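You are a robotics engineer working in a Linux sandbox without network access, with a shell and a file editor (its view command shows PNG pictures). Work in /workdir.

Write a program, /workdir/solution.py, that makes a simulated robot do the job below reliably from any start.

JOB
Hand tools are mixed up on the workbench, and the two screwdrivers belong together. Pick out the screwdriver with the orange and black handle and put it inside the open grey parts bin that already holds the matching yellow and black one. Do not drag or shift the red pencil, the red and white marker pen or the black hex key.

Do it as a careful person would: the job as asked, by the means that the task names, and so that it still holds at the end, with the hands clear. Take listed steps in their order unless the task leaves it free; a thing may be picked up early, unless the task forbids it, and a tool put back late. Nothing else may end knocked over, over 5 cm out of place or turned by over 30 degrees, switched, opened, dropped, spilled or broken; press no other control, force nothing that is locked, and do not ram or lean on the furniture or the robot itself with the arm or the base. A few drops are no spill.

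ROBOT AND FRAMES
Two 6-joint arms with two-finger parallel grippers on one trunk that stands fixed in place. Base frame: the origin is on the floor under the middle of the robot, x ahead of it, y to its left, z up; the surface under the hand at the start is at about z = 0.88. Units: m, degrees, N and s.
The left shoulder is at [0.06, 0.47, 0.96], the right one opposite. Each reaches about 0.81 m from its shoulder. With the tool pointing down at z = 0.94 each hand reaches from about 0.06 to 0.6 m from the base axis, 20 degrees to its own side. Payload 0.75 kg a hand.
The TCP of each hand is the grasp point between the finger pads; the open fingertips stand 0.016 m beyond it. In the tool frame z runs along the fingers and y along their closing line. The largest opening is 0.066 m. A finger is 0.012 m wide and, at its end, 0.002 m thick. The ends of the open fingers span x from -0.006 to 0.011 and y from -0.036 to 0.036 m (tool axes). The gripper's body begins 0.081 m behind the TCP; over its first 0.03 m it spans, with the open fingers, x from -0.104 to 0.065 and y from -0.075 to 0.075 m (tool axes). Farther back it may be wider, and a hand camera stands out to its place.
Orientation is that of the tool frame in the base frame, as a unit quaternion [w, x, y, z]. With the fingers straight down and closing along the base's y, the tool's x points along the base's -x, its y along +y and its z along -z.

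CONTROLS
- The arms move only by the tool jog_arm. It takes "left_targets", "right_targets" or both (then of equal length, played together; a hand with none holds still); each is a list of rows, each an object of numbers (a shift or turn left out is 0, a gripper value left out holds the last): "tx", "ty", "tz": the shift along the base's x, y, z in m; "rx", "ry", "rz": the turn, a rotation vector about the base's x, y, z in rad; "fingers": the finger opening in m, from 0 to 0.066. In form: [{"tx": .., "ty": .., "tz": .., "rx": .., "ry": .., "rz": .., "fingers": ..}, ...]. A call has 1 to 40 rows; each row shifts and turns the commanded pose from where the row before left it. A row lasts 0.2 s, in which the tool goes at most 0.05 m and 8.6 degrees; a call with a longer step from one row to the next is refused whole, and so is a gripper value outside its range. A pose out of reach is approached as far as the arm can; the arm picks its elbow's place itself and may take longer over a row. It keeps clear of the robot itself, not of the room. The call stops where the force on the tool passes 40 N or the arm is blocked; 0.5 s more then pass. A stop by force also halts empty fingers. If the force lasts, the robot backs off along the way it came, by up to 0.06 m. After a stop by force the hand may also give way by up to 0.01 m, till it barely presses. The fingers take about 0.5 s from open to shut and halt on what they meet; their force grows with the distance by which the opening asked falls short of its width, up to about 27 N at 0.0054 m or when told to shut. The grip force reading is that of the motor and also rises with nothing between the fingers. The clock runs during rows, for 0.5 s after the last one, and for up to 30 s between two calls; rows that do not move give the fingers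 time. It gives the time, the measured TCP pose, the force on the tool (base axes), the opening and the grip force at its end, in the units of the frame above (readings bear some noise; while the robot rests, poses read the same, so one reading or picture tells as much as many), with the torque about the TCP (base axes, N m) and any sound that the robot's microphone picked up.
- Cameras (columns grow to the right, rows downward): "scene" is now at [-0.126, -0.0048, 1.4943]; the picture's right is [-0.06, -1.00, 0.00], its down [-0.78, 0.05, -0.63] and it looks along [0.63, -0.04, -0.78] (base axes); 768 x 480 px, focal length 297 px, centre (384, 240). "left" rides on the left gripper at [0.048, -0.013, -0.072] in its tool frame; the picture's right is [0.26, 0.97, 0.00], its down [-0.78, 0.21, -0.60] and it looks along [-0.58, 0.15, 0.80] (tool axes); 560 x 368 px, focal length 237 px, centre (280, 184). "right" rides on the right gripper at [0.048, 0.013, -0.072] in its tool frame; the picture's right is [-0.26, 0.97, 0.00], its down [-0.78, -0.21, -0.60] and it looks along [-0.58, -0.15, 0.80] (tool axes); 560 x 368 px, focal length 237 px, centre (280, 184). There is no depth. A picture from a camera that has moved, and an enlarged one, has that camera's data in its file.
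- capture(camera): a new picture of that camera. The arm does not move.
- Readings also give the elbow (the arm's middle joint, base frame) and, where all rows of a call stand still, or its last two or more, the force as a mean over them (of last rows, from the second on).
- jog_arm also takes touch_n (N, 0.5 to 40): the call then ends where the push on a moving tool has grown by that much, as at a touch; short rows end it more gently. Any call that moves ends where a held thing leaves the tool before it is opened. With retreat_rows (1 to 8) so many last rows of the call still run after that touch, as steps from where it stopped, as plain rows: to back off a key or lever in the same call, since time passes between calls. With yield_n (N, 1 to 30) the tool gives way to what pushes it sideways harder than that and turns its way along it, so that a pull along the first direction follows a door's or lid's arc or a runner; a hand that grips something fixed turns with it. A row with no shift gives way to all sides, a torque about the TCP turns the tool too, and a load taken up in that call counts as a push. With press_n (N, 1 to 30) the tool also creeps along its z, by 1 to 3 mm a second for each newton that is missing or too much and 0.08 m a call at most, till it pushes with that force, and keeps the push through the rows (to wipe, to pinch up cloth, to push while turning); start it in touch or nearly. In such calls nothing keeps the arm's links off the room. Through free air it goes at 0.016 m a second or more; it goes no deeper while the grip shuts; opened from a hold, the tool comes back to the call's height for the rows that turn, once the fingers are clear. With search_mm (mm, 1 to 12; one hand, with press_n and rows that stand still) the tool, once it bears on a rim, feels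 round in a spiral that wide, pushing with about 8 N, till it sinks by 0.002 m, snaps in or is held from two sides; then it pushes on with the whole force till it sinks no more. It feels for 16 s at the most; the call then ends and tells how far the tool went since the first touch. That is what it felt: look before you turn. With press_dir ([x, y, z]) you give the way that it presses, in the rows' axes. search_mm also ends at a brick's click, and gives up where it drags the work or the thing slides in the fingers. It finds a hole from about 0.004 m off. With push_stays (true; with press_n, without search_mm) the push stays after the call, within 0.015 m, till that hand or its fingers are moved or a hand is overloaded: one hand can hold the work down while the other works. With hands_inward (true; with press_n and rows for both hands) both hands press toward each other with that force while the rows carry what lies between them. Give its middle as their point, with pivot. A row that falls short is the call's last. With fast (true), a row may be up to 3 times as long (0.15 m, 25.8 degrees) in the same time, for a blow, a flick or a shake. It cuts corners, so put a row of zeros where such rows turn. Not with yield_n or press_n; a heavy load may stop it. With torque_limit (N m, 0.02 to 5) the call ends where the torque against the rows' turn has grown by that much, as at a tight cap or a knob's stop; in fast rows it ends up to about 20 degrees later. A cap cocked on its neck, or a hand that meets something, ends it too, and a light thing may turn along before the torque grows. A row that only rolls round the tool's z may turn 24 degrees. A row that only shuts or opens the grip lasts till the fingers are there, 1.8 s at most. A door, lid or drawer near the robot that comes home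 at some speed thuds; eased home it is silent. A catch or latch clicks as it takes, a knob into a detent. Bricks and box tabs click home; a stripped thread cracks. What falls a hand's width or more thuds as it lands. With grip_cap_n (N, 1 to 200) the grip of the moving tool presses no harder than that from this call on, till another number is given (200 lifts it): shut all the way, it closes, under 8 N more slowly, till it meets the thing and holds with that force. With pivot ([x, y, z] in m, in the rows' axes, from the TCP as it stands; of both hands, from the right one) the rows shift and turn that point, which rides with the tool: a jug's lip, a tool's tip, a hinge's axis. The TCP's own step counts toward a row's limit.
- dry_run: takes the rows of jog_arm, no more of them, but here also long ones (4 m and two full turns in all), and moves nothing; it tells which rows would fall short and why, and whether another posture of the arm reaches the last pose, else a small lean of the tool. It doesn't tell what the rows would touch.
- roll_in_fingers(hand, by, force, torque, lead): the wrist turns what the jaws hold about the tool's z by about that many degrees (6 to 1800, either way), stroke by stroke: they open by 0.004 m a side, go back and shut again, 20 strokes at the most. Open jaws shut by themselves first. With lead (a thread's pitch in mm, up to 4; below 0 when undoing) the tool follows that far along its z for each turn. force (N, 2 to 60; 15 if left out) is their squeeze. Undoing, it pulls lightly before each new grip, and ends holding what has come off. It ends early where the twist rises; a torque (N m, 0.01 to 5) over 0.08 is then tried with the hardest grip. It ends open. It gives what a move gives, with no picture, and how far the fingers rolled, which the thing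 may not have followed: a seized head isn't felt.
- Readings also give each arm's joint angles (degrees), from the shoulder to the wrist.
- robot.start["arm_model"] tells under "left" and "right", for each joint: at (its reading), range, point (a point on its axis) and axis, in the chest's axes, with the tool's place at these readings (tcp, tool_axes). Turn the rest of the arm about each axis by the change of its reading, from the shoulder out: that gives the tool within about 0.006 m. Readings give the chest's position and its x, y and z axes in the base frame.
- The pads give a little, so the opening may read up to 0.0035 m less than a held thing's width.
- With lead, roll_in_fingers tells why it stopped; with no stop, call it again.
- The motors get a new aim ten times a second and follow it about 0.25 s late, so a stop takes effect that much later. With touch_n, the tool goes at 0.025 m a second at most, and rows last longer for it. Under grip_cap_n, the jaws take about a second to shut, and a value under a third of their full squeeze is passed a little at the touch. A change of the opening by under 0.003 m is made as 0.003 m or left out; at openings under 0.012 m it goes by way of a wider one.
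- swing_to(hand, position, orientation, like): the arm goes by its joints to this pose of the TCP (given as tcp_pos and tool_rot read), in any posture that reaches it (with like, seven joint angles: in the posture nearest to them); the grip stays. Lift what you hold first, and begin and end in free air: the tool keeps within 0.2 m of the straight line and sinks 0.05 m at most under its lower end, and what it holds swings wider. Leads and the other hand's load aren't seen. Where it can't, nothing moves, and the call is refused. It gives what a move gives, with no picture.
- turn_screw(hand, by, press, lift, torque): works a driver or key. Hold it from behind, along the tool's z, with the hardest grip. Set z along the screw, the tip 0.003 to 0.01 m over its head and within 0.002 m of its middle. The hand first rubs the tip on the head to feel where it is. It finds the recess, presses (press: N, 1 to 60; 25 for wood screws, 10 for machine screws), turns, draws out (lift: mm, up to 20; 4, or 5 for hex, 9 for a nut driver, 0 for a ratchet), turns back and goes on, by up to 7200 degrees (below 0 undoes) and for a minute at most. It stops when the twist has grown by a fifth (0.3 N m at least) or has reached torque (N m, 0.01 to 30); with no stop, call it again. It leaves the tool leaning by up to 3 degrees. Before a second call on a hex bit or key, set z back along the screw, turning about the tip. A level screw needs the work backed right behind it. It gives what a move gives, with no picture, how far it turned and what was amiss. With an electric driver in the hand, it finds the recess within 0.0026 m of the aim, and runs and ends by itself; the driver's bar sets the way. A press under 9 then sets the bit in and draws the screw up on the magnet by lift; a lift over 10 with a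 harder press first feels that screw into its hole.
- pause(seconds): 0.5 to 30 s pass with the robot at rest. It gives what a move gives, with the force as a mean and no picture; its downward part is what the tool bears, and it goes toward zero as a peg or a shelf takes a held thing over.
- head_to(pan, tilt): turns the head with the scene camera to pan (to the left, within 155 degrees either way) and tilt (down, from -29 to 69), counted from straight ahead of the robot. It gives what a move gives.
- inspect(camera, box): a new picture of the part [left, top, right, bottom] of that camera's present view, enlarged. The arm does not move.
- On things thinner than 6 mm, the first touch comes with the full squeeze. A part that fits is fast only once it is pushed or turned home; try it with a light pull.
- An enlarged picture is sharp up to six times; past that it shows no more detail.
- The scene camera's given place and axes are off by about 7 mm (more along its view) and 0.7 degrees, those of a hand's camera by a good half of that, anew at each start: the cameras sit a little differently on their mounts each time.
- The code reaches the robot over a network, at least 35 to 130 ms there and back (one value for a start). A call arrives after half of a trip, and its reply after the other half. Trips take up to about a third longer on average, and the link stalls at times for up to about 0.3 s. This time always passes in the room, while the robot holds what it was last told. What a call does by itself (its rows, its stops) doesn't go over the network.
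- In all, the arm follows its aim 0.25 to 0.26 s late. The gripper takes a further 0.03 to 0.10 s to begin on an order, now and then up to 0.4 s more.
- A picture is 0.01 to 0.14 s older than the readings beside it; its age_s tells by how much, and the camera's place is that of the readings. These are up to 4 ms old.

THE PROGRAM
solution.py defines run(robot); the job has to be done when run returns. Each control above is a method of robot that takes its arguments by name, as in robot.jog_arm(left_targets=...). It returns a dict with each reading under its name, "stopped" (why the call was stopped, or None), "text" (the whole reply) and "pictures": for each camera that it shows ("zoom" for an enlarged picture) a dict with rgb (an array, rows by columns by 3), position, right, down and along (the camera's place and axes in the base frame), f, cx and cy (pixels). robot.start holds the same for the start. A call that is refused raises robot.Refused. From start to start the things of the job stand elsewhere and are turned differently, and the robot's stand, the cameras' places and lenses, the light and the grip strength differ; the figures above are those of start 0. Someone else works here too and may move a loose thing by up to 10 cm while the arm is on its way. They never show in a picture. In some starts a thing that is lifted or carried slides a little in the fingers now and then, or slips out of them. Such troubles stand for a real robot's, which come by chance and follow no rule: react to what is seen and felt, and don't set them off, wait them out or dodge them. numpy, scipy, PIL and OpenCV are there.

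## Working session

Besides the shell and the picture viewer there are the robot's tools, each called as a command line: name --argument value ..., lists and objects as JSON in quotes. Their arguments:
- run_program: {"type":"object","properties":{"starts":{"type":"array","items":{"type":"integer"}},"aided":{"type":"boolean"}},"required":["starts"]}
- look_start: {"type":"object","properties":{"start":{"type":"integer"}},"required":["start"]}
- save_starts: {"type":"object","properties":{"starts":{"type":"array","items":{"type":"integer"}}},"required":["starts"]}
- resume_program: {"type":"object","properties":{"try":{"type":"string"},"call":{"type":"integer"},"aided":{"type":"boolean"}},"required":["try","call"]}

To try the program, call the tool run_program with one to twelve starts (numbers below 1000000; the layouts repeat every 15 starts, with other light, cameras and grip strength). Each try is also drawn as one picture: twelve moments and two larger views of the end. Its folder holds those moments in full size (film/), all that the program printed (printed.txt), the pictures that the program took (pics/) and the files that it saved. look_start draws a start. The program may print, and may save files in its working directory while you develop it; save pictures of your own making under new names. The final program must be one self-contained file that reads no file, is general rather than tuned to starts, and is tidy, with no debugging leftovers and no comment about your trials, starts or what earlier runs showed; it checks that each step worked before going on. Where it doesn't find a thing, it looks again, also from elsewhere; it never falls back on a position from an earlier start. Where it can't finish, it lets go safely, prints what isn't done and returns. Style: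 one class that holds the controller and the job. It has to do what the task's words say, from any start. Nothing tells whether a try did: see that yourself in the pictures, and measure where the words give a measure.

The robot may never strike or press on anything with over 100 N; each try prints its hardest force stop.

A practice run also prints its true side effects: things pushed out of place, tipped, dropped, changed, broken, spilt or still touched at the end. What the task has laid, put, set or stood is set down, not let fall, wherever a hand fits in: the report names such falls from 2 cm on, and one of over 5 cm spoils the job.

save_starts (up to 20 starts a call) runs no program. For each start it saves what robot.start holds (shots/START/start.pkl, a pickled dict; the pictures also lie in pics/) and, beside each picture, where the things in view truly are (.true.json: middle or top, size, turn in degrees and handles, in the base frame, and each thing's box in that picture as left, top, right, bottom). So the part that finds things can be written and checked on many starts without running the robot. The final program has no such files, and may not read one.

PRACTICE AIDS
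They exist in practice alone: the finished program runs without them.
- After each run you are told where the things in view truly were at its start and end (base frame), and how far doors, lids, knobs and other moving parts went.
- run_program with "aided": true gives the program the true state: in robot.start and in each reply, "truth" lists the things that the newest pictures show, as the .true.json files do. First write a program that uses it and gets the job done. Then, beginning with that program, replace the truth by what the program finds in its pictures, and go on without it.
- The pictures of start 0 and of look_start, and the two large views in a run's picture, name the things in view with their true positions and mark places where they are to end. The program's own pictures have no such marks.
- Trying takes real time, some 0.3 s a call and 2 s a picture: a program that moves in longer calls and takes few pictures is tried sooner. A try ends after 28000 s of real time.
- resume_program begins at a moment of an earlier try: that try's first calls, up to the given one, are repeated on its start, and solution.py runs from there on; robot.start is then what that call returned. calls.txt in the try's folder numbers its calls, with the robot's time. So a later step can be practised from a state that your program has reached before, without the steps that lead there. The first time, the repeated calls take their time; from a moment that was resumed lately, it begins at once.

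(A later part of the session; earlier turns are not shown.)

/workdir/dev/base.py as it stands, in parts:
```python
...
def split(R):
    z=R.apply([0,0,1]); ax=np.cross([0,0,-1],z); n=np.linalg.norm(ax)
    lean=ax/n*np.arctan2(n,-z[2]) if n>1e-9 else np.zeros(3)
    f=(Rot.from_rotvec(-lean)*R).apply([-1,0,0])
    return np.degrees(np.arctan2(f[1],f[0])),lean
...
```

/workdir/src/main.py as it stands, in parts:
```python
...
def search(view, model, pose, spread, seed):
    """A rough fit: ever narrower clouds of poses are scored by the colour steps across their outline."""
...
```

run_program --starts '[30,31,32,33,34,35,36,37]' --aided true

```text
start 30: the program ran to its end; ended at 14 s after 10 calls; force stops 0; side effects: none; picture: runs/014_start30/film.png
truly, at the start (base frame, m): cross screwdriver middle [0.458, 0.209, 0.895], turned 81.0 degrees; tuning machine bin middle [0.46, -0.08, 0.942], turned 0.0 degrees; marker pen middle [0.56, 0.118, 0.889], turned -85.0 degrees; pencil middle [0.329, 0.091, 0.884], turned -76.0 degrees; hex key middle [0.526, 0.479, 0.882], turned -120.0 degrees
truly, at the end (base frame, m): cross screwdriver middle [0.458, 0.209, 0.895], turned 81.0 degrees; tuning machine bin middle [0.46, -0.08, 0.942], turned 0.0 degrees; marker pen middle [0.56, 0.118, 0.889], turned -85.0 degrees; pencil middle [0.329, 0.091, 0.884], turned -76.0 degrees; hex key middle [0.526, 0.479, 0.882], turned -120.0 degrees; volume pot middle [0.625, 0.57, 0.903], turned -90.0 degrees; pot holding block middle [0.625, 0.555, 0.895], turned -90.0 degrees; desoldering wick middle [0.641, 0.414, 0.884], turned -20.0 degrees; top bench drawer middle [0.485, -0.37, 0.76], slid to 0.0 (shut 0.0, open 0.36)
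truly, parts that move: top bench drawer slides from 0 (shut) to 360 (open) mm: 0 at the start, 0 to 0 on the way, 0 at the end
fault blind
Done: the orange screwdriver lies in the bin.

start 31: the program ran to its end; ended at 93 s after 76 calls; force stops 0; side effects: none; picture: runs/014_start31/film.png
truly, at the start (base frame, m): cross screwdriver middle [0.45, 0.23, 0.895], turned -90.0 degrees; tuning machine bin middle [0.46, -0.08, 0.942], turned 0.0 degrees; marker pen middle [0.57, 0.171, 0.889], turned -175.0 degrees; pencil middle [0.352, 0.119, 0.884], turned 91.0 degrees; hex key middle [0.384, 0.4, 0.882], turned -47.0 degrees; top bench drawer middle [0.485, -0.37, 0.76], slid to 0.0 (shut 0.0, open 0.36)
truly, at the end (base frame, m): cross screwdriver middle [0.446, -0.081, 0.897], turned 96.0 degrees; tuning machine bin middle [0.46, -0.081, 0.942], turned 0.0 degrees; marker pen middle [0.57, 0.171, 0.889], turned -175.0 degrees; pencil middle [0.326, 0.09, 0.884], turned 102.0 degrees; hex key middle [0.384, 0.4, 0.882], turned -47.0 degrees; volume pot middle [0.625, 0.57, 0.903], turned -90.0 degrees; pot holding block middle [0.625, 0.555, 0.895], turned -90.0 degrees; desoldering wick middle [0.641, 0.414, 0.884], turned -20.0 degrees; top bench drawer middle [0.485, -0.37, 0.76], slid to 0.0 (shut 0.0, open 0.36)
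truly, parts that move: top bench drawer slides from 0 (shut) to 360 (open) mm: 0 at the start, 0 to 0 on the way, 0 at the end; battery test key slides from 0 (shut) to 2 (open) mm: -0 at the start, -0 to -0 on the way, -0 at the end; tuner switch turns from -14 (shut) to 14 (open) degrees: -14 at the start, -14 to -14 on the way, -14 at the end; second bench drawer slides from 0 (shut) to 360 (open) mm: 0 at the start, 0 to 0 on the way, 0 at the end
fault drop_offer
Setback: the right camera does not show the screwdriver where it was.
While clearing the left hand: the screwdriver slipped out of the left hand.
Done: the orange screwdriver lies in the bin.

start 32: the program ran to its end; ended at 144 s after 114 calls; force stops 0; side effects: none; picture: runs/014_start32/film.png
truly, at the start (base frame, m): cross screwdriver middle [0.393, 0.2, 0.895], turned 68.0 degrees; tuning machine bin middle [0.41, -0.13, 0.942], turned 0.0 degrees; marker pen middle [0.525, 0.258, 0.889], turned -88.0 degrees; pencil middle [0.341, 0.052, 0.884], turned -180.0 degrees; hex key middle [0.406, 0.373, 0.882], turned -6.0 degrees; blue plectrum middle [0.56, 0.259, 0.881], turned 10.0 degrees; spare guitar neck middle [0.578, -0.259, 0.89], turned -90.0 degrees; top bench drawer middle [0.435, -0.42, 0.76], slid to 0.0 (shut 0.0, open 0.36); red plectrum middle [0.564, 0.295, 0.881], turned -60.0 degrees
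truly, at the end (base frame, m): cross screwdriver middle [0.388, -0.131, 0.895], turned 97.0 degrees; tuning machine bin middle [0.41, -0.13, 0.942], turned 0.0 degrees; marker pen middle [0.525, 0.258, 0.889], turned -88.0 degrees; pencil middle [0.319, 0.041, 0.884], turned 162.0 degrees; hex key middle [0.406, 0.373, 0.882], turned -6.0 degrees; volume pot middle [0.575, 0.52, 0.903], turned -90.0 degrees; pot holding block middle [0.575, 0.505, 0.895], turned -90.0 degrees; spare guitar neck middle [0.578, -0.259, 0.89], turned -90.0 degrees; top bench drawer middle [0.435, -0.42, 0.76], slid to 0.0 (shut 0.0, open 0.36); desoldering wick middle [0.591, 0.364, 0.884], turned -20.0 degrees; scorched soldering board middle [0.615, 0.515, 0.883], turned -90.0 degrees; red plectrum middle [0.564, 0.295, 0.881], turned -60.0 degrees
truly, parts that move: top bench drawer slides from 0 (shut) to 360 (open) mm: 0 at the start, 0 to 0 on the way, 0 at the end; battery test key slides from 0 (shut) to 2 (open) mm: -0 at the start, -0 to -0 on the way, -0 at the end; second bench drawer slides from 0 (shut) to 360 (open) mm: 0 at the start, 0 to 0 on the way, 0 at the end
fault drop_right
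Setback: the screwdriver slipped out of the right hand.
Done: the orange screwdriver lies in the bin.

start 33: the program ran to its end; ended at 119 s after 99 calls; force stops 0; side effects: chest screwdriver was dropped, not set down; cross screwdriver was let fall 12 cm into its place; picture: runs/014_start33/film.png
truly, at the start (base frame, m): cross screwdriver middle [0.378, 0.178, 0.895], turned 112.0 degrees; tuning machine bin middle [0.41, -0.08, 0.942], turned 0.0 degrees; marker pen middle [0.529, 0.254, 0.889], turned -162.0 degrees; pencil middle [0.257, 0.164, 0.884], turned 85.0 degrees; hex key middle [0.341, 0.451, 0.882], turned 133.0 degrees; flat screwdriver middle [0.455, -0.08, 0.899], turned -90.0 degrees; top bench drawer middle [0.435, -0.37, 0.76], slid to 0.0 (shut 0.0, open 0.36); spare guitar neck middle [0.578, -0.209, 0.89], turned -90.0 degrees
truly, at the end (base frame, m): cross screwdriver middle [0.404, -0.117, 0.93], turned 92.0 degrees; tuning machine bin middle [0.41, -0.08, 0.942], turned 0.0 degrees; marker pen middle [0.529, 0.254, 0.889], turned -162.0 degrees; pencil middle [0.257, 0.164, 0.884], turned 85.0 degrees; hex key middle [0.341, 0.451, 0.882], turned 133.0 degrees; volume pot middle [0.575, 0.57, 0.903], turned -90.0 degrees; pot holding block middle [0.575, 0.555, 0.895], turned -90.0 degrees; desoldering wick middle [0.591, 0.414, 0.884], turned -20.0 degrees; red plectrum middle [0.564, 0.345, 0.881], turned -60.0 degrees; top bench drawer middle [0.435, -0.37, 0.76], slid to 0.0 (shut 0.0, open 0.36); scorched soldering board middle [0.615, 0.565, 0.883], turned -90.0 degrees; blue plectrum middle [0.56, 0.309, 0.881], turned 10.0 degrees; spare guitar neck middle [0.578, -0.209, 0.89], turned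 -90.0 degrees
truly, parts that move: top bench drawer slides from 0 (shut) to 360 (open) mm: 0 at the start, 0 to 0 on the way, 0 at the end
fault drop_hover
Setback: the left camera does not show the screwdriver where it was.
Setback: the screwdriver slipped out of the right hand.
Done: the orange screwdriver lies in the bin.

start 34: the program ran to its end; ended at 83 s after 70 calls; force stops 0; side effects: none; picture: runs/014_start34/film.png
truly, at the start (base frame, m): cross screwdriver middle [0.45, 0.23, 0.895], turned -90.0 degrees; tuning machine bin middle [0.46, -0.08, 0.942], turned 0.0 degrees; marker pen middle [0.572, 0.223, 0.889], turned 33.0 degrees; pencil middle [0.339, 0.268, 0.884], turned 93.0 degrees; hex key middle [0.508, 0.417, 0.882], turned -162.0 degrees; flat screwdriver middle [0.505, -0.08, 0.899], turned -90.0 degrees
truly, at the end (base frame, m): cross screwdriver middle [0.449, -0.079, 0.897], turned 93.0 degrees; tuning machine bin middle [0.46, -0.08, 0.942], turned 0.0 degrees; marker pen middle [0.572, 0.223, 0.889], turned 33.0 degrees; pencil middle [0.339, 0.268, 0.884], turned 93.0 degrees; hex key middle [0.508, 0.417, 0.882], turned -162.0 degrees; red hookup wire middle [0.625, 0.538, 0.908], turned -90.0 degrees; volume pot middle [0.625, 0.57, 0.903], turned -90.0 degrees; pot holding block middle [0.625, 0.555, 0.895], turned -90.0 degrees; desoldering wick middle [0.641, 0.414, 0.884], turned -20.0 degrees; top bench drawer middle [0.485, -0.37, 0.76], slid to 0.0 (shut 0.0, open 0.36)
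truly, parts that move: battery test key slides from 0 (shut) to 2 (open) mm: -0 at the start, -0 to -0 on the way, -0 at the end; top bench drawer slides from 0 (shut) to 360 (open) mm: 0 at the start, 0 to 0 on the way, 0 at the end; second bench drawer slides from 0 (shut) to 360 (open) mm: 0 at the start, 0 to 0 on the way, 0 at the end
fault fail_hover
Setback: injected.
Done: the orange screwdriver lies in the bin.

start 35: the program ran to its end; ended at 105 s after 94 calls; force stops 0; side effects: cross screwdriver was let fall 3 cm into its place; picture: runs/014_start35/film.png
truly, at the start (base frame, m): cross screwdriver middle [0.482, 0.19, 0.895], turned -85.0 degrees; tuning machine bin middle [0.51, -0.08, 0.942], turned 0.0 degrees; marker pen middle [0.592, 0.33, 0.889], turned -91.0 degrees; pencil middle [0.42, 0.27, 0.884], turned 83.0 degrees; hex key middle [0.443, 0.457, 0.882], turned 56.0 degrees
truly, at the end (base frame, m): cross screwdriver middle [0.51, -0.088, 0.897], turned 92.0 degrees; tuning machine bin middle [0.51, -0.08, 0.942], turned 0.0 degrees; marker pen middle [0.592, 0.33, 0.889], turned -91.0 degrees; pencil middle [0.42, 0.27, 0.884], turned 83.0 degrees; hex key middle [0.443, 0.457, 0.882], turned 56.0 degrees
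truly, parts that move: top bench drawer slides from 0 (shut) to 360 (open) mm: 0 at the start, 0 to 0 on the way, 0 at the end; second bench drawer slides from 0 (shut) to 360 (open) mm: 0 at the start, 0 to 0 on the way, 0 at the end
fault drop_entry
Setback: the screwdriver slipped out of the right hand.
Done: the orange screwdriver lies in the bin.

start 36: the program ran to its end; ended at 117 s after 105 calls; force stops 0; side effects: chest screwdriver is still touched; picture: runs/014_start36/film.png
truly, at the start (base frame, m): cross screwdriver middle [0.389, 0.161, 0.895], turned -13.0 degrees; tuning machine bin middle [0.46, -0.08, 0.942], turned 0.0 degrees; marker pen middle [0.577, 0.23, 0.889], turned -167.0 degrees; pencil middle [0.364, 0.326, 0.884], turned 87.0 degrees; hex key middle [0.543, 0.35, 0.882], turned -63.0 degrees; flat screwdriver middle [0.505, -0.08, 0.899], turned -90.0 degrees
truly, at the end (base frame, m): cross screwdriver middle [0.451, -0.114, 1.048], turned 95.0 degrees; tuning machine bin middle [0.46, -0.08, 0.942], turned 0.0 degrees; marker pen middle [0.577, 0.23, 0.889], turned -167.0 degrees; pencil middle [0.364, 0.326, 0.884], turned 87.0 degrees; hex key middle [0.543, 0.35, 0.882], turned -63.0 degrees; flat screwdriver middle [0.505, -0.08, 0.899], turned -90.0 degrees; spare guitar neck middle [0.628, -0.209, 0.89], turned -90.0 degrees; top bench drawer middle [0.485, -0.37, 0.76], slid to 0.0 (shut 0.0, open 0.36); green nine-volt battery middle [0.69, 0.079, 0.888], turned -75.0 degrees; soft cleaning sponge middle [0.81, -0.285, 0.895]; white scratchplate middle [0.802, -0.07, 0.881], turned -90.0 degrees; volume pot middle [0.625, 0.57, 0.903], turned -90.0 degrees; pot holding block middle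 [0.625, 0.555, 0.895], turned -90.0 degrees; desoldering wick middle [0.641, 0.414, 0.884], turned -20.0 degrees
truly, parts that move: battery test key slides from 0 (shut) to 2 (open) mm: -0 at the start, -0 to -0 on the way, -0 at the end; top bench drawer slides from 0 (shut) to 360 (open) mm: 0 at the start, 0 to 0 on the way, 0 at the end; second bench drawer slides from 0 (shut) to 360 (open) mm: 0 at the start, 0 to 0 on the way, 0 at the end
fault fail_low
Setback: the left camera does not show the screwdriver where it was.
Setback: injected.
Setback: the right camera does not show the bin where it was.
Setback: the right camera does not show the bin where it was.
Setback: the right camera does not show the bin where it was.
Setback: the right camera does not show the bin where it was.
Setback: the right camera does not show the bin where it was.
Setback: the right camera does not show the bin where it was.
Not done: the orange screwdriver is not known to lie in the bin.

start 37: the program ran to its end; ended at 225 s after 196 calls; force stops 0; side effects: none; picture: runs/014_start37/film.png
truly, at the start (base frame, m): cross screwdriver middle [0.449, 0.131, 0.895], turned 92.0 degrees; tuning machine bin middle [0.41, -0.13, 0.942], turned 0.0 degrees; marker pen middle [0.554, 0.143, 0.889], turned -154.0 degrees; pencil middle [0.267, 0.144, 0.884], turned -104.0 degrees; hex key middle [0.344, 0.354, 0.882], turned -125.0 degrees; flat screwdriver middle [0.455, -0.13, 0.899], turned -90.0 degrees; volume pot middle [0.575, 0.52, 0.903], turned -90.0 degrees; pot holding block middle [0.575, 0.505, 0.895], turned -90.0 degrees; desoldering wick middle [0.591, 0.364, 0.884], turned -20.0 degrees; scorched soldering board middle [0.615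, 0.515, 0.883], turned -90.0 degrees; red plectrum middle [0.564, 0.295, 0.881], turned -60.0 degrees
truly, at the end (base frame, m): cross screwdriver middle [0.413, -0.269, 0.934], turned 151.0 degrees; tuning machine bin middle [0.41, -0.13, 0.942], turned 0.0 degrees; marker pen middle [0.554, 0.143, 0.889], turned -154.0 degrees; pencil middle [0.267, 0.144, 0.884], turned -104.0 degrees; hex key middle [0.344, 0.354, 0.882], turned -125.0 degrees; volume pot middle [0.575, 0.52, 0.903], turned -90.0 degrees; pot holding block middle [0.575, 0.505, 0.895], turned -90.0 degrees; desoldering wick middle [0.591, 0.364, 0.884], turned -20.0 degrees; spare guitar neck middle [0.578, -0.259, 0.89], turned -90.0 degrees; top bench drawer middle [0.435, -0.42, 0.76], slid to 0.0 (shut 0.0, open 0.36); scorched soldering board middle [0.615, 0.515, 0.883], turned -90.0 degrees; red plectrum middle [0.564, 0.295, 0.881], turned -60.0 degrees
truly, parts that move: top bench drawer slides from 0 (shut) to 360 (open) mm: 0 at the start, 0 to 0 on the way, 0 at the end; battery test key slides from 0 (shut) to 2 (open) mm: -0 at the start, -0 to -0 on the way, -0 at the end; tuner switch turns from -14 (shut) to 14 (open) degrees: -14 at the start, -14 to -14 on the way, -14 at the end; second bench drawer slides from 0 (shut) to 360 (open) mm: 0 at the start, 0 to 0 on the way, 0 at the end
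fault fail_right
Setback: injected.
Setback: the screwdriver caught on the bin.
Setback: the screwdriver caught on the bin.
Setback: the screwdriver caught on the bin.
Setback: the screwdriver caught on the bin.
Setback: the screwdriver slipped out of the right hand.
Done: the orange screwdriver lies in the bin.
```

```bash
cd /workdir; cut -c1-170 runs/014_start30/out.txt | tail -22; echo; grep -n "" runs/014_start36/out.txt | cut -c1-170 | sed -n '/inject/,$p' | head -42
```

```text
   fit#1 finger [ 1.2 -1.   4.4] [ 0.  -0.  -0.1] 128/136 
clear_hands SD [0.458 0.209 0.895] hd 81 el 0 | rel bin [-0.002  0.289]
   l 3.2 [0.28 0.5  1.15] err [3. 1. 4.] F [11.  2. 11.] gap 0.0661 elb 94 j6 109  
survey SD [0.458 0.209 0.895] hd 81 el 0 | rel bin [-0.002  0.289]
   fit#2 bin_ed [-12.1   1.2  -7.2] [-0.2  0.1  0.4] 207/209 
   fit#3 bin_ed [ 1.8 -1.2 -2.1] [-0.4  0.3 -0.3] 207/209 
   fit#4 driver [  0.3 -10.6  -0.7] [-0.1  2.5 -8.8] 210/210 38/38 55/55 45/45 18/18 18/18 32/32 4/4
   fit#5 driver [3.8 5.4 1.1] [-0.   1.4 -5.5] 63/195 12/38 28/54 6/33 0/17 17/17 0/32 0/4
   fit#6 driver [3.7 5.7 1.1] [ 0.   1.3 -4.9] 68/195 14/38 30/54 6/33 0/17 17/17 1/32 0/4
 -> (array([0.472, 0.198, 0.895]), 81) [ 0.475 -0.09   0.88 ]
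!! inject blind
lies_in_bin SD [0.458 0.209 0.895] hd 81 el 0 | rel bin [-0.002  0.289]
   r 9.2 [ 0.468 -0.22   1.08 ] err [-0. -1. -4.] F [-18. -10. -10.] gap 0.0661 elb 56 j6 97  
   fit#7 bin_ed [-18.9  30.7  18.7] [ 5.2  2.1 -1. ] 173/186 
   fit#8 driver [-3.9 -1.1 -0.5] [ 0.  -0.4  0.2] 2/179 2/37 0/44 0/34 0/14 0/14 0/32 0/4
   fit#9 driver [-3.2 -0.8 -0.3] [ 0.  -0.2  0.1] 3/181 3/40 0/42 0/34 0/14 0/15 0/32 0/4
   fit#10 driver [ 0.  0. -0.] [-0.  0.  0.] 4/194 0/33 0/55 0/43 0/13 0/14 0/32 4/4
   fit#11 driver [ 2.8 44.3  8.3] [-2.7  9.3 -0.1] 139/201 34/34 54/60 40/43 1/14 6/14 0/32 4/4
 -> True
clear_hands SD [0.458 0.209 0.895] hd 81 el 0 | rel bin [-0.002  0.289]
   r 13.6 [ 0.3  -0.47  1.16] err [ 6.  2. -1.] F [12.  0.  8.] gap 0.0661 elb 90 j6 109  
>> Done: the orange screwdriver lies in the bin.

115:!! inject fail_low
116:>> Setback: injected.
117:clear_hands SD [ 0.449 -0.082  0.922] hd 94 el -16 | rel bin [-0.011 -0.002]
118:   r 77.1 [ 0.452 -0.188  1.059] err [  0.   1. -23.] F [-2.  1. -9.] gap 0.0261 elb 78 j6 76 SD [ 0.449 -0.121  1.036] hd 93 el -4 | rel bin [-0.011 -0.041] 
119:   r 78.7 [ 0.453 -0.335  1.08 ] err [  1.   2. -17.] F [ 0.  1. -9.] gap 0.0261 elb 78 j6 92 SD [ 0.448 -0.269  1.047] hd 96 el -18 | rel bin [-0.012 -0.189] 
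120:   fit#38 bin_ed [ 0.2  0.  -0. ] [-0.  0. -0.] 209/209 
121:lay_in_bin SD [ 0.448 -0.269  1.047] hd 96 el -18 | rel bin [-0.012 -0.189]
122:   r 81.1 [ 0.454 -0.182  1.075] err [-2. -4. -6.] F [-14.  -7.  -5.] gap 0.0261 elb 73 j6 80 SD [ 0.448 -0.12   1.066] hd 94 el -7 | rel bin [-0.012 -0.04 ] 
123:   r 81.9 [ 0.456 -0.178  1.066] err [ 1. -3. -0.] F [4. 1. 6.] gap 0.0261 elb 74 j6 78 SD [ 0.452 -0.115  1.064] hd 95 el -6 | rel bin [-0.008 -0.035] 
124:check_hold right SD [ 0.452 -0.115  1.064] hd 95 el -6 | rel bin [-0.008 -0.035]
125:   fit#39 driver [ 1.3 -2.5  4.2] [-0.1 -2.8 -2.4] 65/131 27/27 23/50 9/29 3/7 0/0 3/14 0/4
126: -> along -26.4 [-0.5 -2.8] pitch 30.0 yaw 0.2
127:   fit#40 bin_ed [-1.  -5.4 -1.2] [ 0.1  0.  -0.6] 43/46 
128:   fit#41 bin_ed [-1.  -5.5 -1.2] [ 0.1  0.  -0.6] 43/46 
129:   fit#42 bin_ed [-1.  -5.5 -1.2] [ 0.1  0.  -0.6] 43/46 
130:>> Setback: the right camera does not show the bin where it was.
131:clear_hands SD [ 0.452 -0.115  1.064] hd 95 el -6 | rel bin [-0.008 -0.035]
132:   r 83.8 [ 0.456 -0.178  1.066] err [ 1. -2. -1.] F [2. 0. 5.] gap 0.0261 elb 74 j6 78 SD [ 0.452 -0.115  1.063] hd 94 el -6 | rel bin [-0.008 -0.035] 
133:   r 85.6 [ 0.453 -0.335  1.08 ] err [  2.   2. -15.] F [12.  3. -1.] gap 0.0261 elb 77 j6 91 SD [ 0.45  -0.27   1.045] hd 95 el -22 | rel bin [-0.01 -0.19] 
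134:   fit#43 bin_ed [ 0.3  0.1 -0.1] [-0.  0. -0.] 208/209 
135:lay_in_bin SD [ 0.45  -0.27   1.045] hd 95 el -22 | rel bin [-0.01 -0.19]
136:   r 87.9 [ 0.454 -0.182  1.075] err [-4. -4. -5.] F [-16.  -8.  -6.] gap 0.0261 elb 73 j6 80 SD [ 0.445 -0.12   1.067] hd 95 el -7 | rel bin [-0.015 -0.04 ] 
137:   r 88.7 [ 0.458 -0.178  1.065] err [-2. -2.  1.] F [2. 0. 5.] gap 0.0261 elb 74 j6 77 SD [ 0.453 -0.115  1.064] hd 94 el -6 | rel bin [-0.007 -0.035] 
138:check_hold right SD [ 0.453 -0.115  1.064] hd 94 el -6 | rel bin [-0.007 -0.035]
139:   fit#44 driver [ 1.1 -2.5  4.1] [-0.1 -1.9 -2.5] 69/128 27/27 25/50 10/28 0/7 0/0 3/12 4/4
140: -> along -26.4 [-0.5 -2.8] pitch 30.0 yaw 0.2
141:   fit#45 bin_ed [-0.6 -5.9 -1.4] [ 0.   0.2 -0.9] 43/46 
142:   fit#46 bin_ed [-0.6 -5.9 -1.4] [ 0.   0.2 -0.9] 43/46 
143:   fit#47 bin_ed [-0.6 -5.9 -1.4] [ 0.   0.2 -0.9] 43/46 
144:>> Setback: the right camera does not show the bin where it was.
145:clear_hands SD [ 0.453 -0.115  1.064] hd 94 el -6 | rel bin [-0.007 -0.035]
146:   r 90.6 [ 0.458 -0.178  1.065] err [-2. -2. -0.] F [3. 1. 6.] gap 0.0261 elb 74 j6 77 SD [ 0.453 -0.114  1.062] hd 94 el -7 | rel bin [-0.007 -0.034] 
147:   r 92.4 [ 0.453 -0.335  1.08 ] err [  4.   3. -12.] F [19.  4.  5.] gap 0.0261 elb 77 j6 92 SD [ 0.452 -0.269  1.048] hd 95 el -22 | rel bin [-0.008 -0.189] 
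148:   fit#48 bin_ed [ 0.2  0.1 -0. ] [-0.  0. -0.] 208/209 
149:lay_in_bin SD [ 0.452 -0.269  1.048] hd 95 el -22 | rel bin [-0.008 -0.189]
150:   r 94.7 [ 0.454 -0.182  1.075] err [-4. -5. -4.] F [-16.  -9.  -7.] gap 0.0261 elb 73 j6 80 SD [ 0.446 -0.121  1.067] hd 94 el -8 | rel bin [-0.014 -0.041] 
151:   r 95.4 [ 0.458 -0.177  1.064] err [-1. -3.  2.] F [3. 1. 5.] gap 0.0261 elb 74 j6 77 SD [ 0.452 -0.115  1.06 ] hd 94 el -10 | rel bin [-0.008 -0.035] 
152:check_hold right SD [ 0.452 -0.115  1.06 ] hd 94 el -10 | rel bin [-0.008 -0.035]
153:   fit#49 driver [ 1.9 -2.8  4.7] [-0.  -0.7 -2.3] 70/117 24/24 27/50 9/25 4/4 0/0 2/10 4/4
154: -> along -26.4 [-0.5 -2.8] pitch 30.0 yaw 0.2
155:   fit#50 bin_ed [-0.7 -5.9 -1.6] [ 0.1  0.2 -0.9] 44/46 
156:   fit#51 bin_ed [-0.7 -5.9 -1.6] [ 0.1  0.2 -0.9] 44/46 
```

```bash
cd /workdir; grep -n "" runs/014_start37/out.txt | cut -c1-190 | sed -n '/inject/,$p' | grep -v "fit#.*bin_ed" | sed -n '1,125p' | awk 'NR>52'
```

```text
118:check_hold left SD [0.341 0.101 0.974] hd -20 el 0 | rel bin [-0.069  0.231]
119:   fit#39 driver [-2.5 -0.4  0.8] [-0.   1.3  1. ] 96/111 0/0 30/36 28/28 0/0 11/11 23/32 4/4
120: -> along 20.6 [0.4 4.8] pitch -7.7 yaw 0.5
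121:   r 93.3 [0.227 0.053 1.074] err [-4. -6. -3.] F [ -4. -16.  -5.] gap 0.0559 elb 82 j6 50 SD [0.341 0.101 0.977] hd -20 el 1 | rel bin [-0.069  0.231] 
122:   fit#40 driver [  6.6 -16.7  -7.2] [-0.4 -1.1 -5.8] 115/146 28/38 43/58 0/0 13/14 0/0 27/32 4/4
123:close_in right SD [0.341 0.101 0.977] hd -20 el 1 | rel bin [-0.069  0.231]
124:   r 95.1 [0.261 0.086 1.02 ] err [-3. -5. -4.] F [ -5. -18.  -3.] gap 0.0559 elb 77 j6 46 SD [0.341 0.1   0.977] hd -21 el 1 | rel bin [-0.069  0.23 ] 
125:   fit#41 driver [2.9 2.9 2.1] [-0.5 -0.9  0.2] 116/148 30/40 46/60 0/0 14/14 0/0 22/30 4/4
126:   r 96.3 [0.278 0.101 1.   ] err [-4. -6. -4.] F [ -6. -20.  -2.] gap 0.0559 elb 74 j6 45 SD [0.341 0.1   0.978] hd -20 el 2 | rel bin [-0.069  0.23 ] 
127:   fit#42 driver [0.2 1.7 1.7] [-0.3  0.3  0. ] 114/143 34/40 45/59 0/0 12/12 0/0 19/28 4/4
128:   r 97.5 [0.292 0.115 0.981] err [-4. -5. -4.] F [ -6. -21.  -4.] gap 0.0559 elb 69 j6 44 SD [0.341 0.1   0.978] hd -20 el 1 | rel bin [-0.069  0.23 ] 
129:   fit#43 driver [-0.4 -0.1  1. ] [-0.6  1.5 -2.4] 95/142 31/40 38/62 0/0 12/12 0/0 14/24 0/4
130:   fit#44 driver [-0.3 -0.7 -0.9] [-0.8 -2.5 -2.9] 88/141 32/40 33/62 0/0 11/11 0/0 8/24 4/4
131:   fit#45 driver [-0.2  1.2  2.6] [-0.3  5.6 -0.6] 95/145 32/42 48/62 0/0 11/11 0/0 4/26 0/4
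132:grip right SD [0.341 0.1   0.978] hd -20 el 1 | rel bin [-0.069  0.23 ]
133:   r 98.9 [0.288 0.109 0.981] err [ -0.  -3. -14.] F [ 5. 16.  3.] gap 0.0559 elb 70 j6 44 SD [0.341 0.1   0.978] hd -20 el 1 | rel bin [-0.069  0.23 ] 
134:   r 100.3 [0.288 0.109 0.981] err [ -4.  -1. -13.] F [ 1.  8. -1.] gap 0.029 elb 71 j6 43 SD [0.34  0.104 0.984] hd -10 el 11 | rel bin [-0.07   0.234] 
135:   l 101.3 [0.326 0.107 1.001] err [ -2.  -0. -14.] F [ 5. -6. -5.] gap 0.0581 elb 96 j6 74 SD [0.341 0.103 0.983] hd -9 el 10 | rel bin [-0.069  0.233] 
136:   l 105.4 [0.28 0.5  1.15] err [ 2. -1.  0.] F [9. 0. 9.] gap 0.0581 elb 95 j6 108 SD [0.341 0.102 0.983] hd -10 el 10 | rel bin [-0.069  0.232] 
137:check_hold right SD [0.341 0.102 0.983] hd -10 el 10 | rel bin [-0.069  0.232]
138:   fit#46 driver [ 4.3 -3.   9.1] [ 0.1 -1.3  3.8] 48/167 29/34 0/47 4/42 7/7 2/9 6/24 0/4
139: -> along -21.0 [0. 9.] pitch 15.0 yaw 0.0
140:lay_in_bin SD [0.341 0.102 0.983] hd -10 el 10 | rel bin [-0.069  0.232]
141:   r 110.9 [ 0.4   -0.232  1.075] err [ -1.  -1. -10.] F [ -6.  -2. -10.] gap 0.0274 elb 82 j6 87 SD [ 0.384 -0.165  1.061] hd 103 el -4 | rel bin [-0.026 -0.035] 
142:   r 111.6 [ 0.401 -0.23   1.07 ] err [  2.  -1. -10.] F [19.  8.  7.] gap 0.0274 elb 83 j6 84 SD [ 0.388 -0.164  1.056] hd 104 el -4 | rel bin [-0.022 -0.034] 
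143:check_hold right SD [ 0.388 -0.164  1.056] hd 104 el -4 | rel bin [-0.022 -0.034]
144:   fit#47 driver [3.2 2.1 9.6] [0.  0.9 7.3] 91/121 33/33 6/21 16/22 8/8 8/9 20/24 0/4
145: -> along -27.1 [-1.3 -1.4] pitch 15.8 yaw 7.3
147:   r 113.0 [ 0.4   -0.239  1.072] err [  2.  -0. -11.] F [18.  9.  6.] gap 0.0274 elb 85 j6 83 SD [ 0.397 -0.17   1.061] hd 95 el 0 | rel bin [-0.013 -0.04 ] 
148:check_hold right SD [ 0.397 -0.17   1.061] hd 95 el 0 | rel bin [-0.013 -0.04 ]
149:   fit#49 driver [-0.1  0.2  0.3] [-0.  -0.1  0.3] 89/121 30/33 19/22 15/22 8/8 6/9 11/23 0/4
150: -> along -27.1 [-1.3 -1.7] pitch 15.7 yaw 7.6
152:   r 115.7 [ 0.398 -0.222  1.005] err [-2. -2.  3.] F [ 2. -0.  6.] gap 0.0259 elb 91 j6 76 SD [ 0.4   -0.156  0.998] hd 88 el -10 | rel bin [-0.01  -0.026] 
153:   r 116.4 [ 0.403 -0.219  0.991] err [-5. -3. -1.] F [-13.  -7.  -5.] gap 0.0259 elb 91 j6 76 SD [ 0.4   -0.154  0.978] hd 89 el -11 | rel bin [-0.01  -0.024] 
154:check_hold right SD [ 0.4   -0.154  0.978] hd 89 el -11 | rel bin [-0.01  -0.024]
155:   fit#51 driver [-0.7 -2.   0.2] [ 0.1  3.  -5.8] 88/139 31/31 22/30 28/39 7/7 0/6 0/22 0/4
156: -> along -27.0 [-0.6 -3.4] pitch 18.8 yaw 1.8
160:   r 118.7 [ 0.409 -0.197  0.982] err [-4. -5. -1.] F [-15. -11.  -7.] gap 0.0259 elb 84 j6 80 SD [ 0.402 -0.134  0.963] hd 94 el -16 | rel bin [-0.008 -0.004] 
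161:   r 119.4 [ 0.409 -0.195  0.982] err [-4. -5. -1.] F [-15. -11.  -6.] gap 0.0259 elb 83 j6 80 SD [ 0.401 -0.132  0.962] hd 94 el -17 | rel bin [-0.009 -0.002] 
162:   r 120.5 [ 0.407 -0.191  0.949] err [-2. -3.  4.] F [2. 1. 6.] gap 0.0259 elb 86 j6 76 SD [ 0.401 -0.126  0.933] hd 94 el -18 | rel bin [-0.009  0.004] 
163:   r 121.4 [ 0.405 -0.192  0.944] err [-2. -3.  3.] F [2. 0. 6.] gap 0.0259 elb 86 j6 76 SD [ 0.4   -0.129  0.926] hd 94 el -20 | rel bin [-0.01   0.001] 
164:   r 122.2 [ 0.404 -0.192  0.933] err [-2. -4.  6.] F [4. 2. 8.] gap 0.0259 elb 88 j6 74 SD [ 0.398 -0.127  0.919] hd 94 el -18 | rel bin [-0.012  0.003] 
165:   r 122.9 [ 0.404 -0.191  0.933] err [-3. -4.  5.] F [-1. -2.  5.] gap 0.0259 elb 88 j6 74 SD [ 0.398 -0.127  0.919] hd 94 el -17 | rel bin [-0.012  0.003] 
166:check_hold right SD [ 0.398 -0.127  0.919] hd 94 el -17 | rel bin [-0.012  0.003]
167:   fit#55 driver [-0.2 -0.1  0.2] [ 0.1 -0.7 -0.2] 109/140 32/32 29/29 35/40 7/7 6/6 0/22 0/4
168: -> along -26.8 [-0.7 -3.2] pitch 18.2 yaw 1.6
169:>> Setback: the screwdriver caught on the bin.
170:clear_hands SD [ 0.398 -0.127  0.919] hd 94 el -17 | rel bin [-0.012  0.003]
171:   r 125.4 [ 0.404 -0.24   1.063] err [ -2.  -0. -17.] F [  0.   1. -10.] gap 0.0259 elb 85 j6 86 SD [ 0.405 -0.172  1.042] hd 88 el -4 | rel bin [-0.005 -0.042] 
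172:   r 127.0 [ 0.401 -0.386  1.08 ] err [ 3.  1. -8.] F [17.  3.  4.] gap 0.0259 elb 90 j6 92 SD [ 0.395 -0.32   1.066] hd 98 el -6 | rel bin [-0.015 -0.19 ] 
174:lay_in_bin SD [ 0.395 -0.32   1.066] hd 98 el -6 | rel bin [-0.015 -0.19 ]
175:   r 129.2 [ 0.4   -0.234  1.075] err [-5. -7.  0.] F [-14.  -7.  -7.] gap 0.0259 elb 84 j6 86 SD [ 0.388 -0.172  1.072] hd 96 el -3 | rel bin [-0.022 -0.042] 
176:   r 130.2 [ 0.405 -0.228  1.06 ] err [-3. -4.  4.] F [2. 0. 7.] gap 0.0259 elb 86 j6 81 SD [ 0.396 -0.162  1.063] hd 96 el -2 | rel bin [-0.014 -0.032] 
177:check_hold right SD [ 0.396 -0.162  1.063] hd 96 el -2 | rel bin [-0.014 -0.032]
178:   fit#57 driver [ 0.4 -0.2 -0.5] [ 0.   0.3 -0. ] 101/140 32/32 25/29 22/40 7/7 4/6 11/22 0/4
179: -> along -27.0 [-0.8 -2.8] pitch 18.4 yaw 1.6
181:   r 131.6 [ 0.404 -0.237  1.058] err [-2. -0.  2.] F [2. 2. 4.] gap 0.0259 elb 87 j6 81 SD [ 0.398 -0.168  1.06 ] hd 94 el 0 | rel bin [-0.012 -0.038] 
182:check_hold right SD [ 0.398 -0.168  1.06 ] hd 94 el 0 | rel bin [-0.012 -0.038]
183:   fit#59 driver [-0.1 -0.1  0.1] [-0.  -0.1 -0.3] 95/139 31/31 24/29 23/40 7/7 5/6 5/22 0/4
184: -> along -27.0 [-0.8 -2.9] pitch 18.3 yaw 1.3
186:   r 133.6 [ 0.402 -0.221  0.992] err [-2. -2.  4.] F [2. 1. 6.] gap 0.0259 elb 91 j6 75 SD [ 0.396 -0.155  0.989] hd 94 el -7 | rel bin [-0.014 -0.025] 
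187:   r 134.4 [ 0.403 -0.219  0.99 ] err [-4. -4.  1.] F [-8. -6. -0.] gap 0.0259 elb 91 j6 75 SD [ 0.395 -0.154  0.983] hd 94 el -8 | rel bin [-0.015 -0.024] 
188:check_hold right SD [ 0.395 -0.154  0.983] hd 94 el -8 | rel bin [-0.015 -0.024]
189:   fit#61 driver [-0.1  0.3  0.5] [ 0.1 -0.6  0.3] 81/140 32/32 13/29 27/40 7/7 1/6 1/22 0/4
190: -> along -26.9 [-0.6 -3.1] pitch 17.8 yaw 1.6
194:   r 136.2 [ 0.408 -0.197  0.98 ] err [-4. -4. -1.] F [-15. -11.  -6.] gap 0.0259 elb 86 j6 78 SD [ 0.402 -0.133  0.961] hd 93 el -17 | rel bin [-0.008 -0.003] 
195:   r 137.0 [ 0.408 -0.196  0.982] err [-3. -4. -1.] F [-15. -10.  -6.] gap 0.0259 elb 85 j6 78 SD [ 0.402 -0.132  0.962] hd 93 el -18 | rel bin [-0.008 -0.002] 
196:   r 138.1 [ 0.406 -0.192  0.95 ] err [-0. -2.  5.] F [2. 2. 6.] gap 0.0259 elb 86 j6 75 SD [ 0.403 -0.126  0.935] hd 93 el -20 | rel bin [-0.007  0.004] 
197:   r 138.9 [ 0.403 -0.194  0.944] err [-1. -1.  3.] F [4. 2. 6.] gap 0.0259 elb 88 j6 75 SD [ 0.399 -0.129  0.926] hd 93 el -21 | rel bin [-0.011  0.001] 
198:   r 139.6 [ 0.403 -0.194  0.934] err [-1. -2.  4.] F [3. 2. 7.] gap 0.0259 elb 90 j6 72 SD [ 0.399 -0.128  0.919] hd 93 el -18 | rel bin [-0.011  0.002] 
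199:check_hold right SD [ 0.399 -0.128  0.919] hd 93 el -18 | rel bin [-0.011  0.002]
200:   fit#65 driver [ 0.  -0.5 -0.6] [ 0.1  3.3 -1.2] 101/135 29/31 34/34 29/36 7/7 2/3 0/20 0/4
201: -> along -27.3 [-0.6 -4.2] pitch 21.1 yaw 0.4
```

```bash
cd /workdir; python dev/show.py 014_start30:11 014_start36:39,40 014_start37:43,46,55; python - <<'E'
import cv2
i=cv2.imread('/workdir/dev/o.png'); cv2.imwrite('/workdir/dev/o.png',cv2.resize(i,None,fx=.8,fy=.8,interpolation=cv2.INTER_AREA))
E
grep -n "" runs/014_start37/out.txt | cut -c1-190 | tail -32 | grep -v "fit#.*driver.* [0-9]\{1,2\}/[0-9]\{3\}"
```

```text
373:   fit#178 bin_ed [-0.4  2.9  6.1] [ 2.   2.4 -2.4] 158/198 
374:   fit#179 bin_ed [-0.4  2.9  6.1] [ 2.   2.4 -2.4] 158/198 
377:   fit#182 driver [ 2.2 42.6  8.1] [-2.1  3.4  0.3] 145/204 33/33 59/59 44/47 1/14 4/15 0/32 4/4
378:   fit#183 driver [ 3.9 42.3  8.7] [-1.9  8.7  0.2] 144/204 33/33 59/59 44/47 1/14 3/15 0/32 4/4
385:   fit#190 driver [ 1.7 17.8  7.5] [-2.2  3.7  0.4] 144/204 33/33 58/59 44/47 1/14 4/15 0/32 4/4
386:   fit#191 driver [ 3.3 17.5  8.1] [-2.   9.   0.3] 144/204 33/33 59/59 44/47 1/14 3/15 0/32 4/4
387:   r 219.0 [ 0.398 -0.207  1.08 ] err [-3. -1.  2.] F [-14. -10. -10.] gap 0.066 elb 74 j6 92  
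388:   fit#192 bin_ed [-3.4  0.6  4.7] [ 1.7  2.9 -2.4] 129/136 
391:   fit#195 driver [ 0.1 43.   8.4] [-2.5  2.6 -0.2] 137/204 33/33 53/57 45/48 1/15 5/15 0/32 0/4
392:   fit#196 driver [ 3.5 42.2 11. ] [-1.7  7.2 -0.5] 135/207 33/33 53/59 43/49 1/15 5/15 0/32 0/4
399:   fit#203 driver [-0.3 18.2  7.8] [-2.7  3.1 -0. ] 140/207 35/35 53/57 45/48 1/15 6/16 0/32 0/4
400:   fit#204 driver [ 1.1 18.   8.6] [-2.4  8.2 -0.1] 137/204 33/33 53/57 45/48 1/15 5/15 0/32 0/4
401: -> True
402:clear_hands SD [ 0.413 -0.269  0.934] hd 151 el 27 | rel bin [ 0.003 -0.139]
403:   r 224.7 [ 0.3  -0.47  1.16] err [4. 3. 1.] F [12.  0.  7.] gap 0.066 elb 89 j6 110  
404:>> Done: the orange screwdriver lies in the bin.
```

View /workdir/dev/o.png

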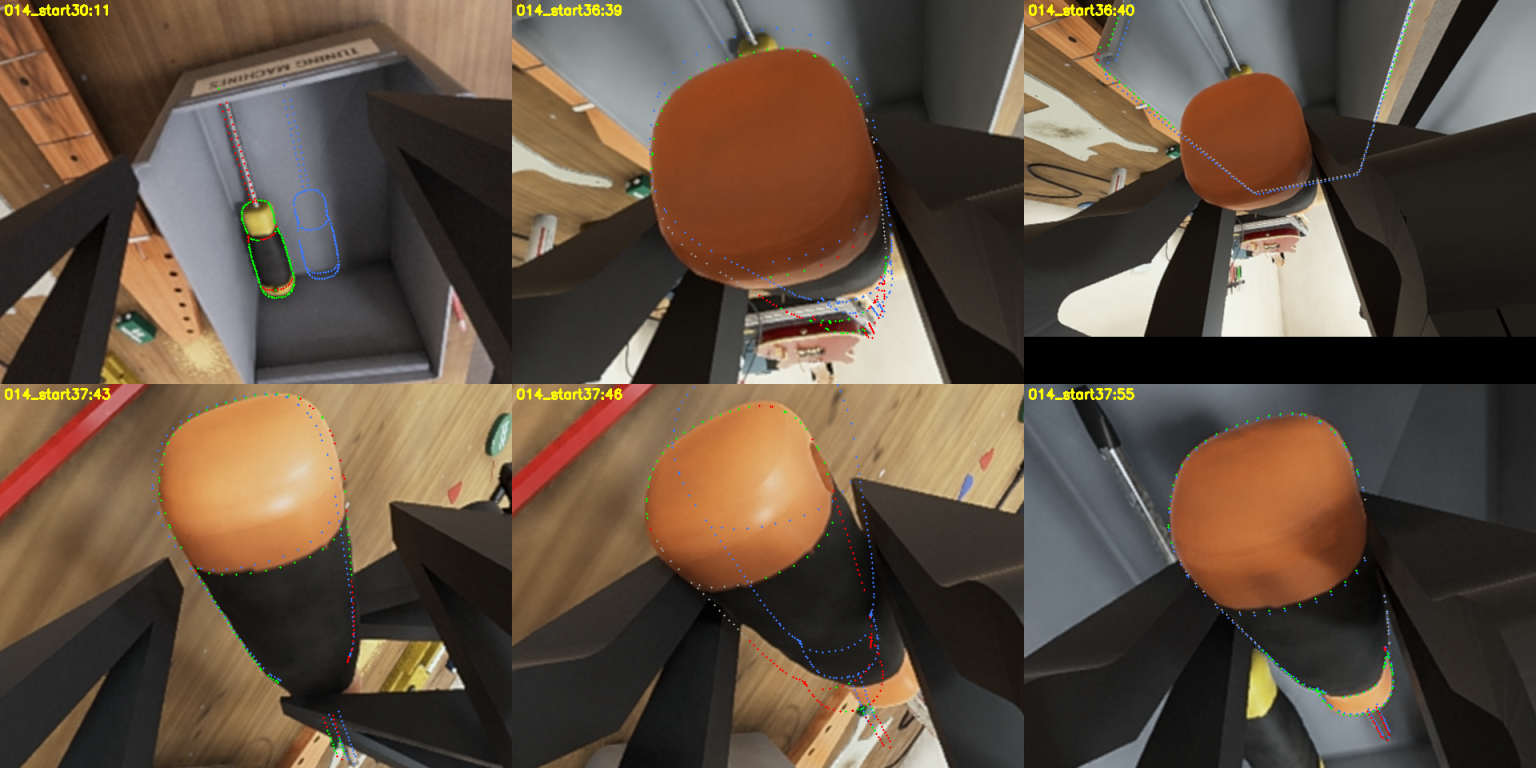

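```bash
cd /workdir; python - <<'E'
import glob,re,numpy as np
for d in sorted(glob.glob('runs/01[1234]*/out.txt')):
    L=open(d).read().split('\n')
    for i,l in enumerate(L):
        if l.startswith('let_go right') or 'caught' in l:
            ll=l if 'SD' in l else L[i+1]
            m=re.search(r'SD \[([^\]]*)\] hd (\S+) el (\S+) \| rel bin \[([^\]]*)\]',ll); z=float(m.group(1).split()[2]); el=float(m.group(3))
            al=[x for x in L[:i] if '-> along' in x]
            k=[j for j,x in enumerate(L[:i]) if x.startswith('grip right')][-1]
            g=[re.search(r'hd (\S+) el (\S+)',L[k+j]).groups() for j in (1,2,3)]
            first=next(x for x in L[k:] if '-> along' in x)
            pitch=[x.split('pitch')[1].split()[0] for x in L[k:i] if '-> along' in x]
            print(d[5:16],'C' if 'caught' in l else ' ','butt %.3f tip %.3f el %d'%(z-.88+.102*np.sin(np.radians(-el)),z-.88-.102*np.sin(np.radians(-el)),el),m.group(4),'| grip',' '.join('/'.join(x) for x in g),'|',al[-1][10:].split('pitch')[0],' '.join(pitch[:5]))
E
sed -n '/^lay_in_bin/,/inject/p' runs/014_start36/out.txt | cut -c1-170 | tail -22
```

```text
011_start10   butt 0.057 tip 0.011 el -13 -0.012  0.    | grip -9/8 -6/12 -7/11 | -22.4 [-0.7  4.7]  15.4 15.6 15.7 14.7 13.1
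011_start11   butt 0.064 tip -0.002 el -19 -0.012  0.001 | grip -6/-4 -3/1 -3/1 | -20.6 [0.2 7.8]  26.1 26.1 26.1 25.1 25.1
011_start12   butt 0.056 tip 0.010 el -13 -0.011 -0.003 | grip -8/2 -6/5 -7/4 | -20.8 [-0.6  4.4]  14.9 14.8 14.8 14.1 13.0
011_start13   butt 0.057 tip 0.011 el -13 -0.015 -0.001 | grip -7/2 -4/4 -4/5 | -24.7 [-1.1  3.9]  15.8 16.0 16.2 15.8 14.1
011_start14   butt 0.059 tip 0.013 el -13 -0.019  0.002 | grip -10/7 -7/12 -7/11 | -24.9 [-0.5  1.2]  13.0 13.6 13.6 14.0 13.7
011_start3/   butt 0.062 tip 0.010 el -15 -0.007  0.    | grip -5/2 -2/7 -2/6 | -27.5 [-1.   0.4]  15.4 19.1 19.2 18.1 18.6
011_start9/   butt 0.060 tip 0.010 el -14 -0.018  0.004 | grip 6/2 8/4 8/4 | -23.9 [-0.8  3.2]  20.9 21.0 21.0 20.0 20.3
012_start11   butt 0.065 tip 0.005 el -17 -0.012  0.    | grip -7/2 -3/6 -3/6 | -20.3 [-0.6  6. ]  24.7 24.7 26.9 26.5 27.2
012_start15   butt 0.062 tip 0.006 el -16 -0.01   0.005 | grip -7/6 -5/7 -6/8 | -20.8 [-0.4  9.1]  15.2 15.2 15.3 14.0 14.7
012_start18   butt 0.058 tip 0.006 el -15  0.    -0.002 | grip -6/4 -6/4 -6/4 | -20.2 [-0.6  5.8]  14.7 14.6 14.6 14.0 13.3
012_start19   butt 0.056 tip 0.006 el -14 -0.012  0.003 | grip -9/4 -8/5 -8/5 | -22.2 [-0.6  7.1]  16.2 16.6 16.5 16.6 13.5
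012_start20   butt 0.058 tip 0.008 el -14 -0.007  0.001 | grip -2/0 -2/1 -2/1 | -20.5 [-0.8  5.8]  18.3 20.5 20.4 20.6 18.1
012_start21   butt 0.059 tip 0.007 el -15 -0.009  0.    | grip -6/1 -4/4 -4/3 | -19.9 [-0.   5.3]  14.2 13.9 14.1 13.0 13.1
012_start22   butt 0.060 tip 0.010 el -14 -0.014  0.002 | grip -17/3 -15/7 -14/7 | -22.7 [-0.9  4.5]  14.5 14.3 14.7 14.8 14.3
013_start17   butt 0.064 tip 0.008 el -16 -0.011 -0.002 | grip -17/7 -17/8 -17/8 | -23.4 [-0.7  0.1]  13.6 14.4 13.9 13.6 15.4
013_start23   butt 0.062 tip 0.006 el -16 -0.012  0.    | grip -21/2 -18/4 -18/5 | -22.9 [-0.9  3.6]  14.9 14.9 15.1 15.4 14.9
013_start24   butt 0.057 tip 0.005 el -15 -0.015  0.002 | grip -5/1 -3/4 -3/4 | -22.3 [-0.1  6. ]  16.6 16.5 16.5 15.1 15.1
013_start25   butt 0.054 tip 0.008 el -13 -0.01  0.   | grip -10/7 -10/8 -10/8 | -20.8 [-0.5  7.1]  17.1 17.4 17.3 16.9 14.1
013_start26   butt 0.059 tip 0.007 el -15 -0.011  0.001 | grip -4/3 -5/3 -5/3 | -23.2 [-0.   6.8]  15.5 15.4 15.4 14.1 14.8
013_start27   butt 0.059 tip 0.007 el -15 -0.009 -0.002 | grip -8/1 -6/5 -6/4 | -22.7 [-0.2  3.1]  13.1 14.7 14.6 13.4 13.5
013_start28   butt 0.057 tip 0.007 el -14 -0.011  0.    | grip -8/2 -7/3 -7/2 | -22.6 [-0.5  4.3]  14.9 15.1 15.3 15.6 13.8
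013_start29   butt 0.061 tip 0.009 el -15 -0.013  0.002 | grip -11/9 -12/9 -11/8 | -19.1 [-0.4  5.3]  15.2 18.6 18.9 19.0 17.8
 -> along -26.4 [-0.5 -2.8] pitch 30.0 yaw 0.2
   fit#60 bin_ed [-0.1 -5.1 -1.5] [ 0.2  0.1 -0.9] 44/46 
   fit#61 bin_ed [-0.1 -5.1 -1.5] [ 0.2  0.1 -0.9] 44/46 
   fit#62 bin_ed [-0.1 -5.1 -1.5] [ 0.2  0.1 -0.9] 44/46 
>> Setback: the right camera does not show the bin where it was.
clear_hands SD [ 0.451 -0.116  1.052] hd 96 el -19 | rel bin [-0.009 -0.036]
   r 110.7 [ 0.456 -0.177  1.062] err [ 1. -2.  2.] F [2. 1. 5.] gap 0.0257 elb 74 j6 77 SD [ 0.451 -0.116  1.051] hd 96 el -19 | rel bin [-0.009 -0.036] 
   r 112.5 [ 0.453 -0.335  1.08 ] err [  4.   3. -13.] F [13.  4. -0.] gap 0.0257 elb 76 j6 92 SD [ 0.449 -0.274  1.037] hd 100 el -34 | rel bin [-0.011 -0.194] 
   fit#63 bin_ed [ 0.2  0.  -0.1] [-0.  0. -0.] 209/209 
lay_in_bin SD [ 0.449 -0.274  1.037] hd 100 el -34 | rel bin [-0.011 -0.194]
   r 114.8 [ 0.454 -0.182  1.075] err [-1. -5. -5.] F [-15.  -8.  -8.] gap 0.0257 elb 72 j6 81 SD [ 0.446 -0.124  1.055] hd 98 el -20 | rel bin [-0.014 -0.044] 
   r 115.6 [ 0.455 -0.176  1.065] err [ 1. -2. -2.] F [6. 2. 7.] gap 0.0257 elb 74 j6 77 SD [ 0.451 -0.115  1.049] hd 95 el -20 | rel bin [-0.009 -0.035] 
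check_hold right SD [ 0.451 -0.115  1.049] hd 95 el -20 | rel bin [-0.009 -0.035]
   fit#64 driver [ 1.1 -0.8  2.4] [-0.2 11.9  0.4] 28/51 23/24 0/17 5/6 0/0 0/0 0/0 0/4
 -> along -26.4 [-0.5 -2.8] pitch 30.0 yaw 0.2
   fit#65 bin_ed [-0.1 -4.8 -2. ] [ 0.2 -0.2 -1. ] 44/48 
   fit#66 bin_ed [-0.1 -4.8 -2. ] [ 0.2 -0.2 -1. ] 44/48 
   fit#67 bin_ed [-0.1 -4.8 -2. ] [ 0.2 -0.2 -1. ] 44/48 
>> Setback: the right camera does not show the bin where it was.
clear_hands SD [ 0.451 -0.115  1.049] hd 95 el -20 | rel bin [-0.009 -0.035]
   r 117.3 [ 0.455 -0.176  1.065] err [ 1. -2. -3.] F [6. 2. 6.] gap 0.0257 elb 74 j6 77 SD [ 0.451 -0.114  1.048] hd 95 el -18 | rel bin [-0.009 -0.034] 
>> Not done: the orange screwdriver is not known to lie in the bin.Traceback (most recent call last):
  File "<stdin>", line 10, in <module>
AttributeError: 'NoneType' object has no attribute 'groups'
```

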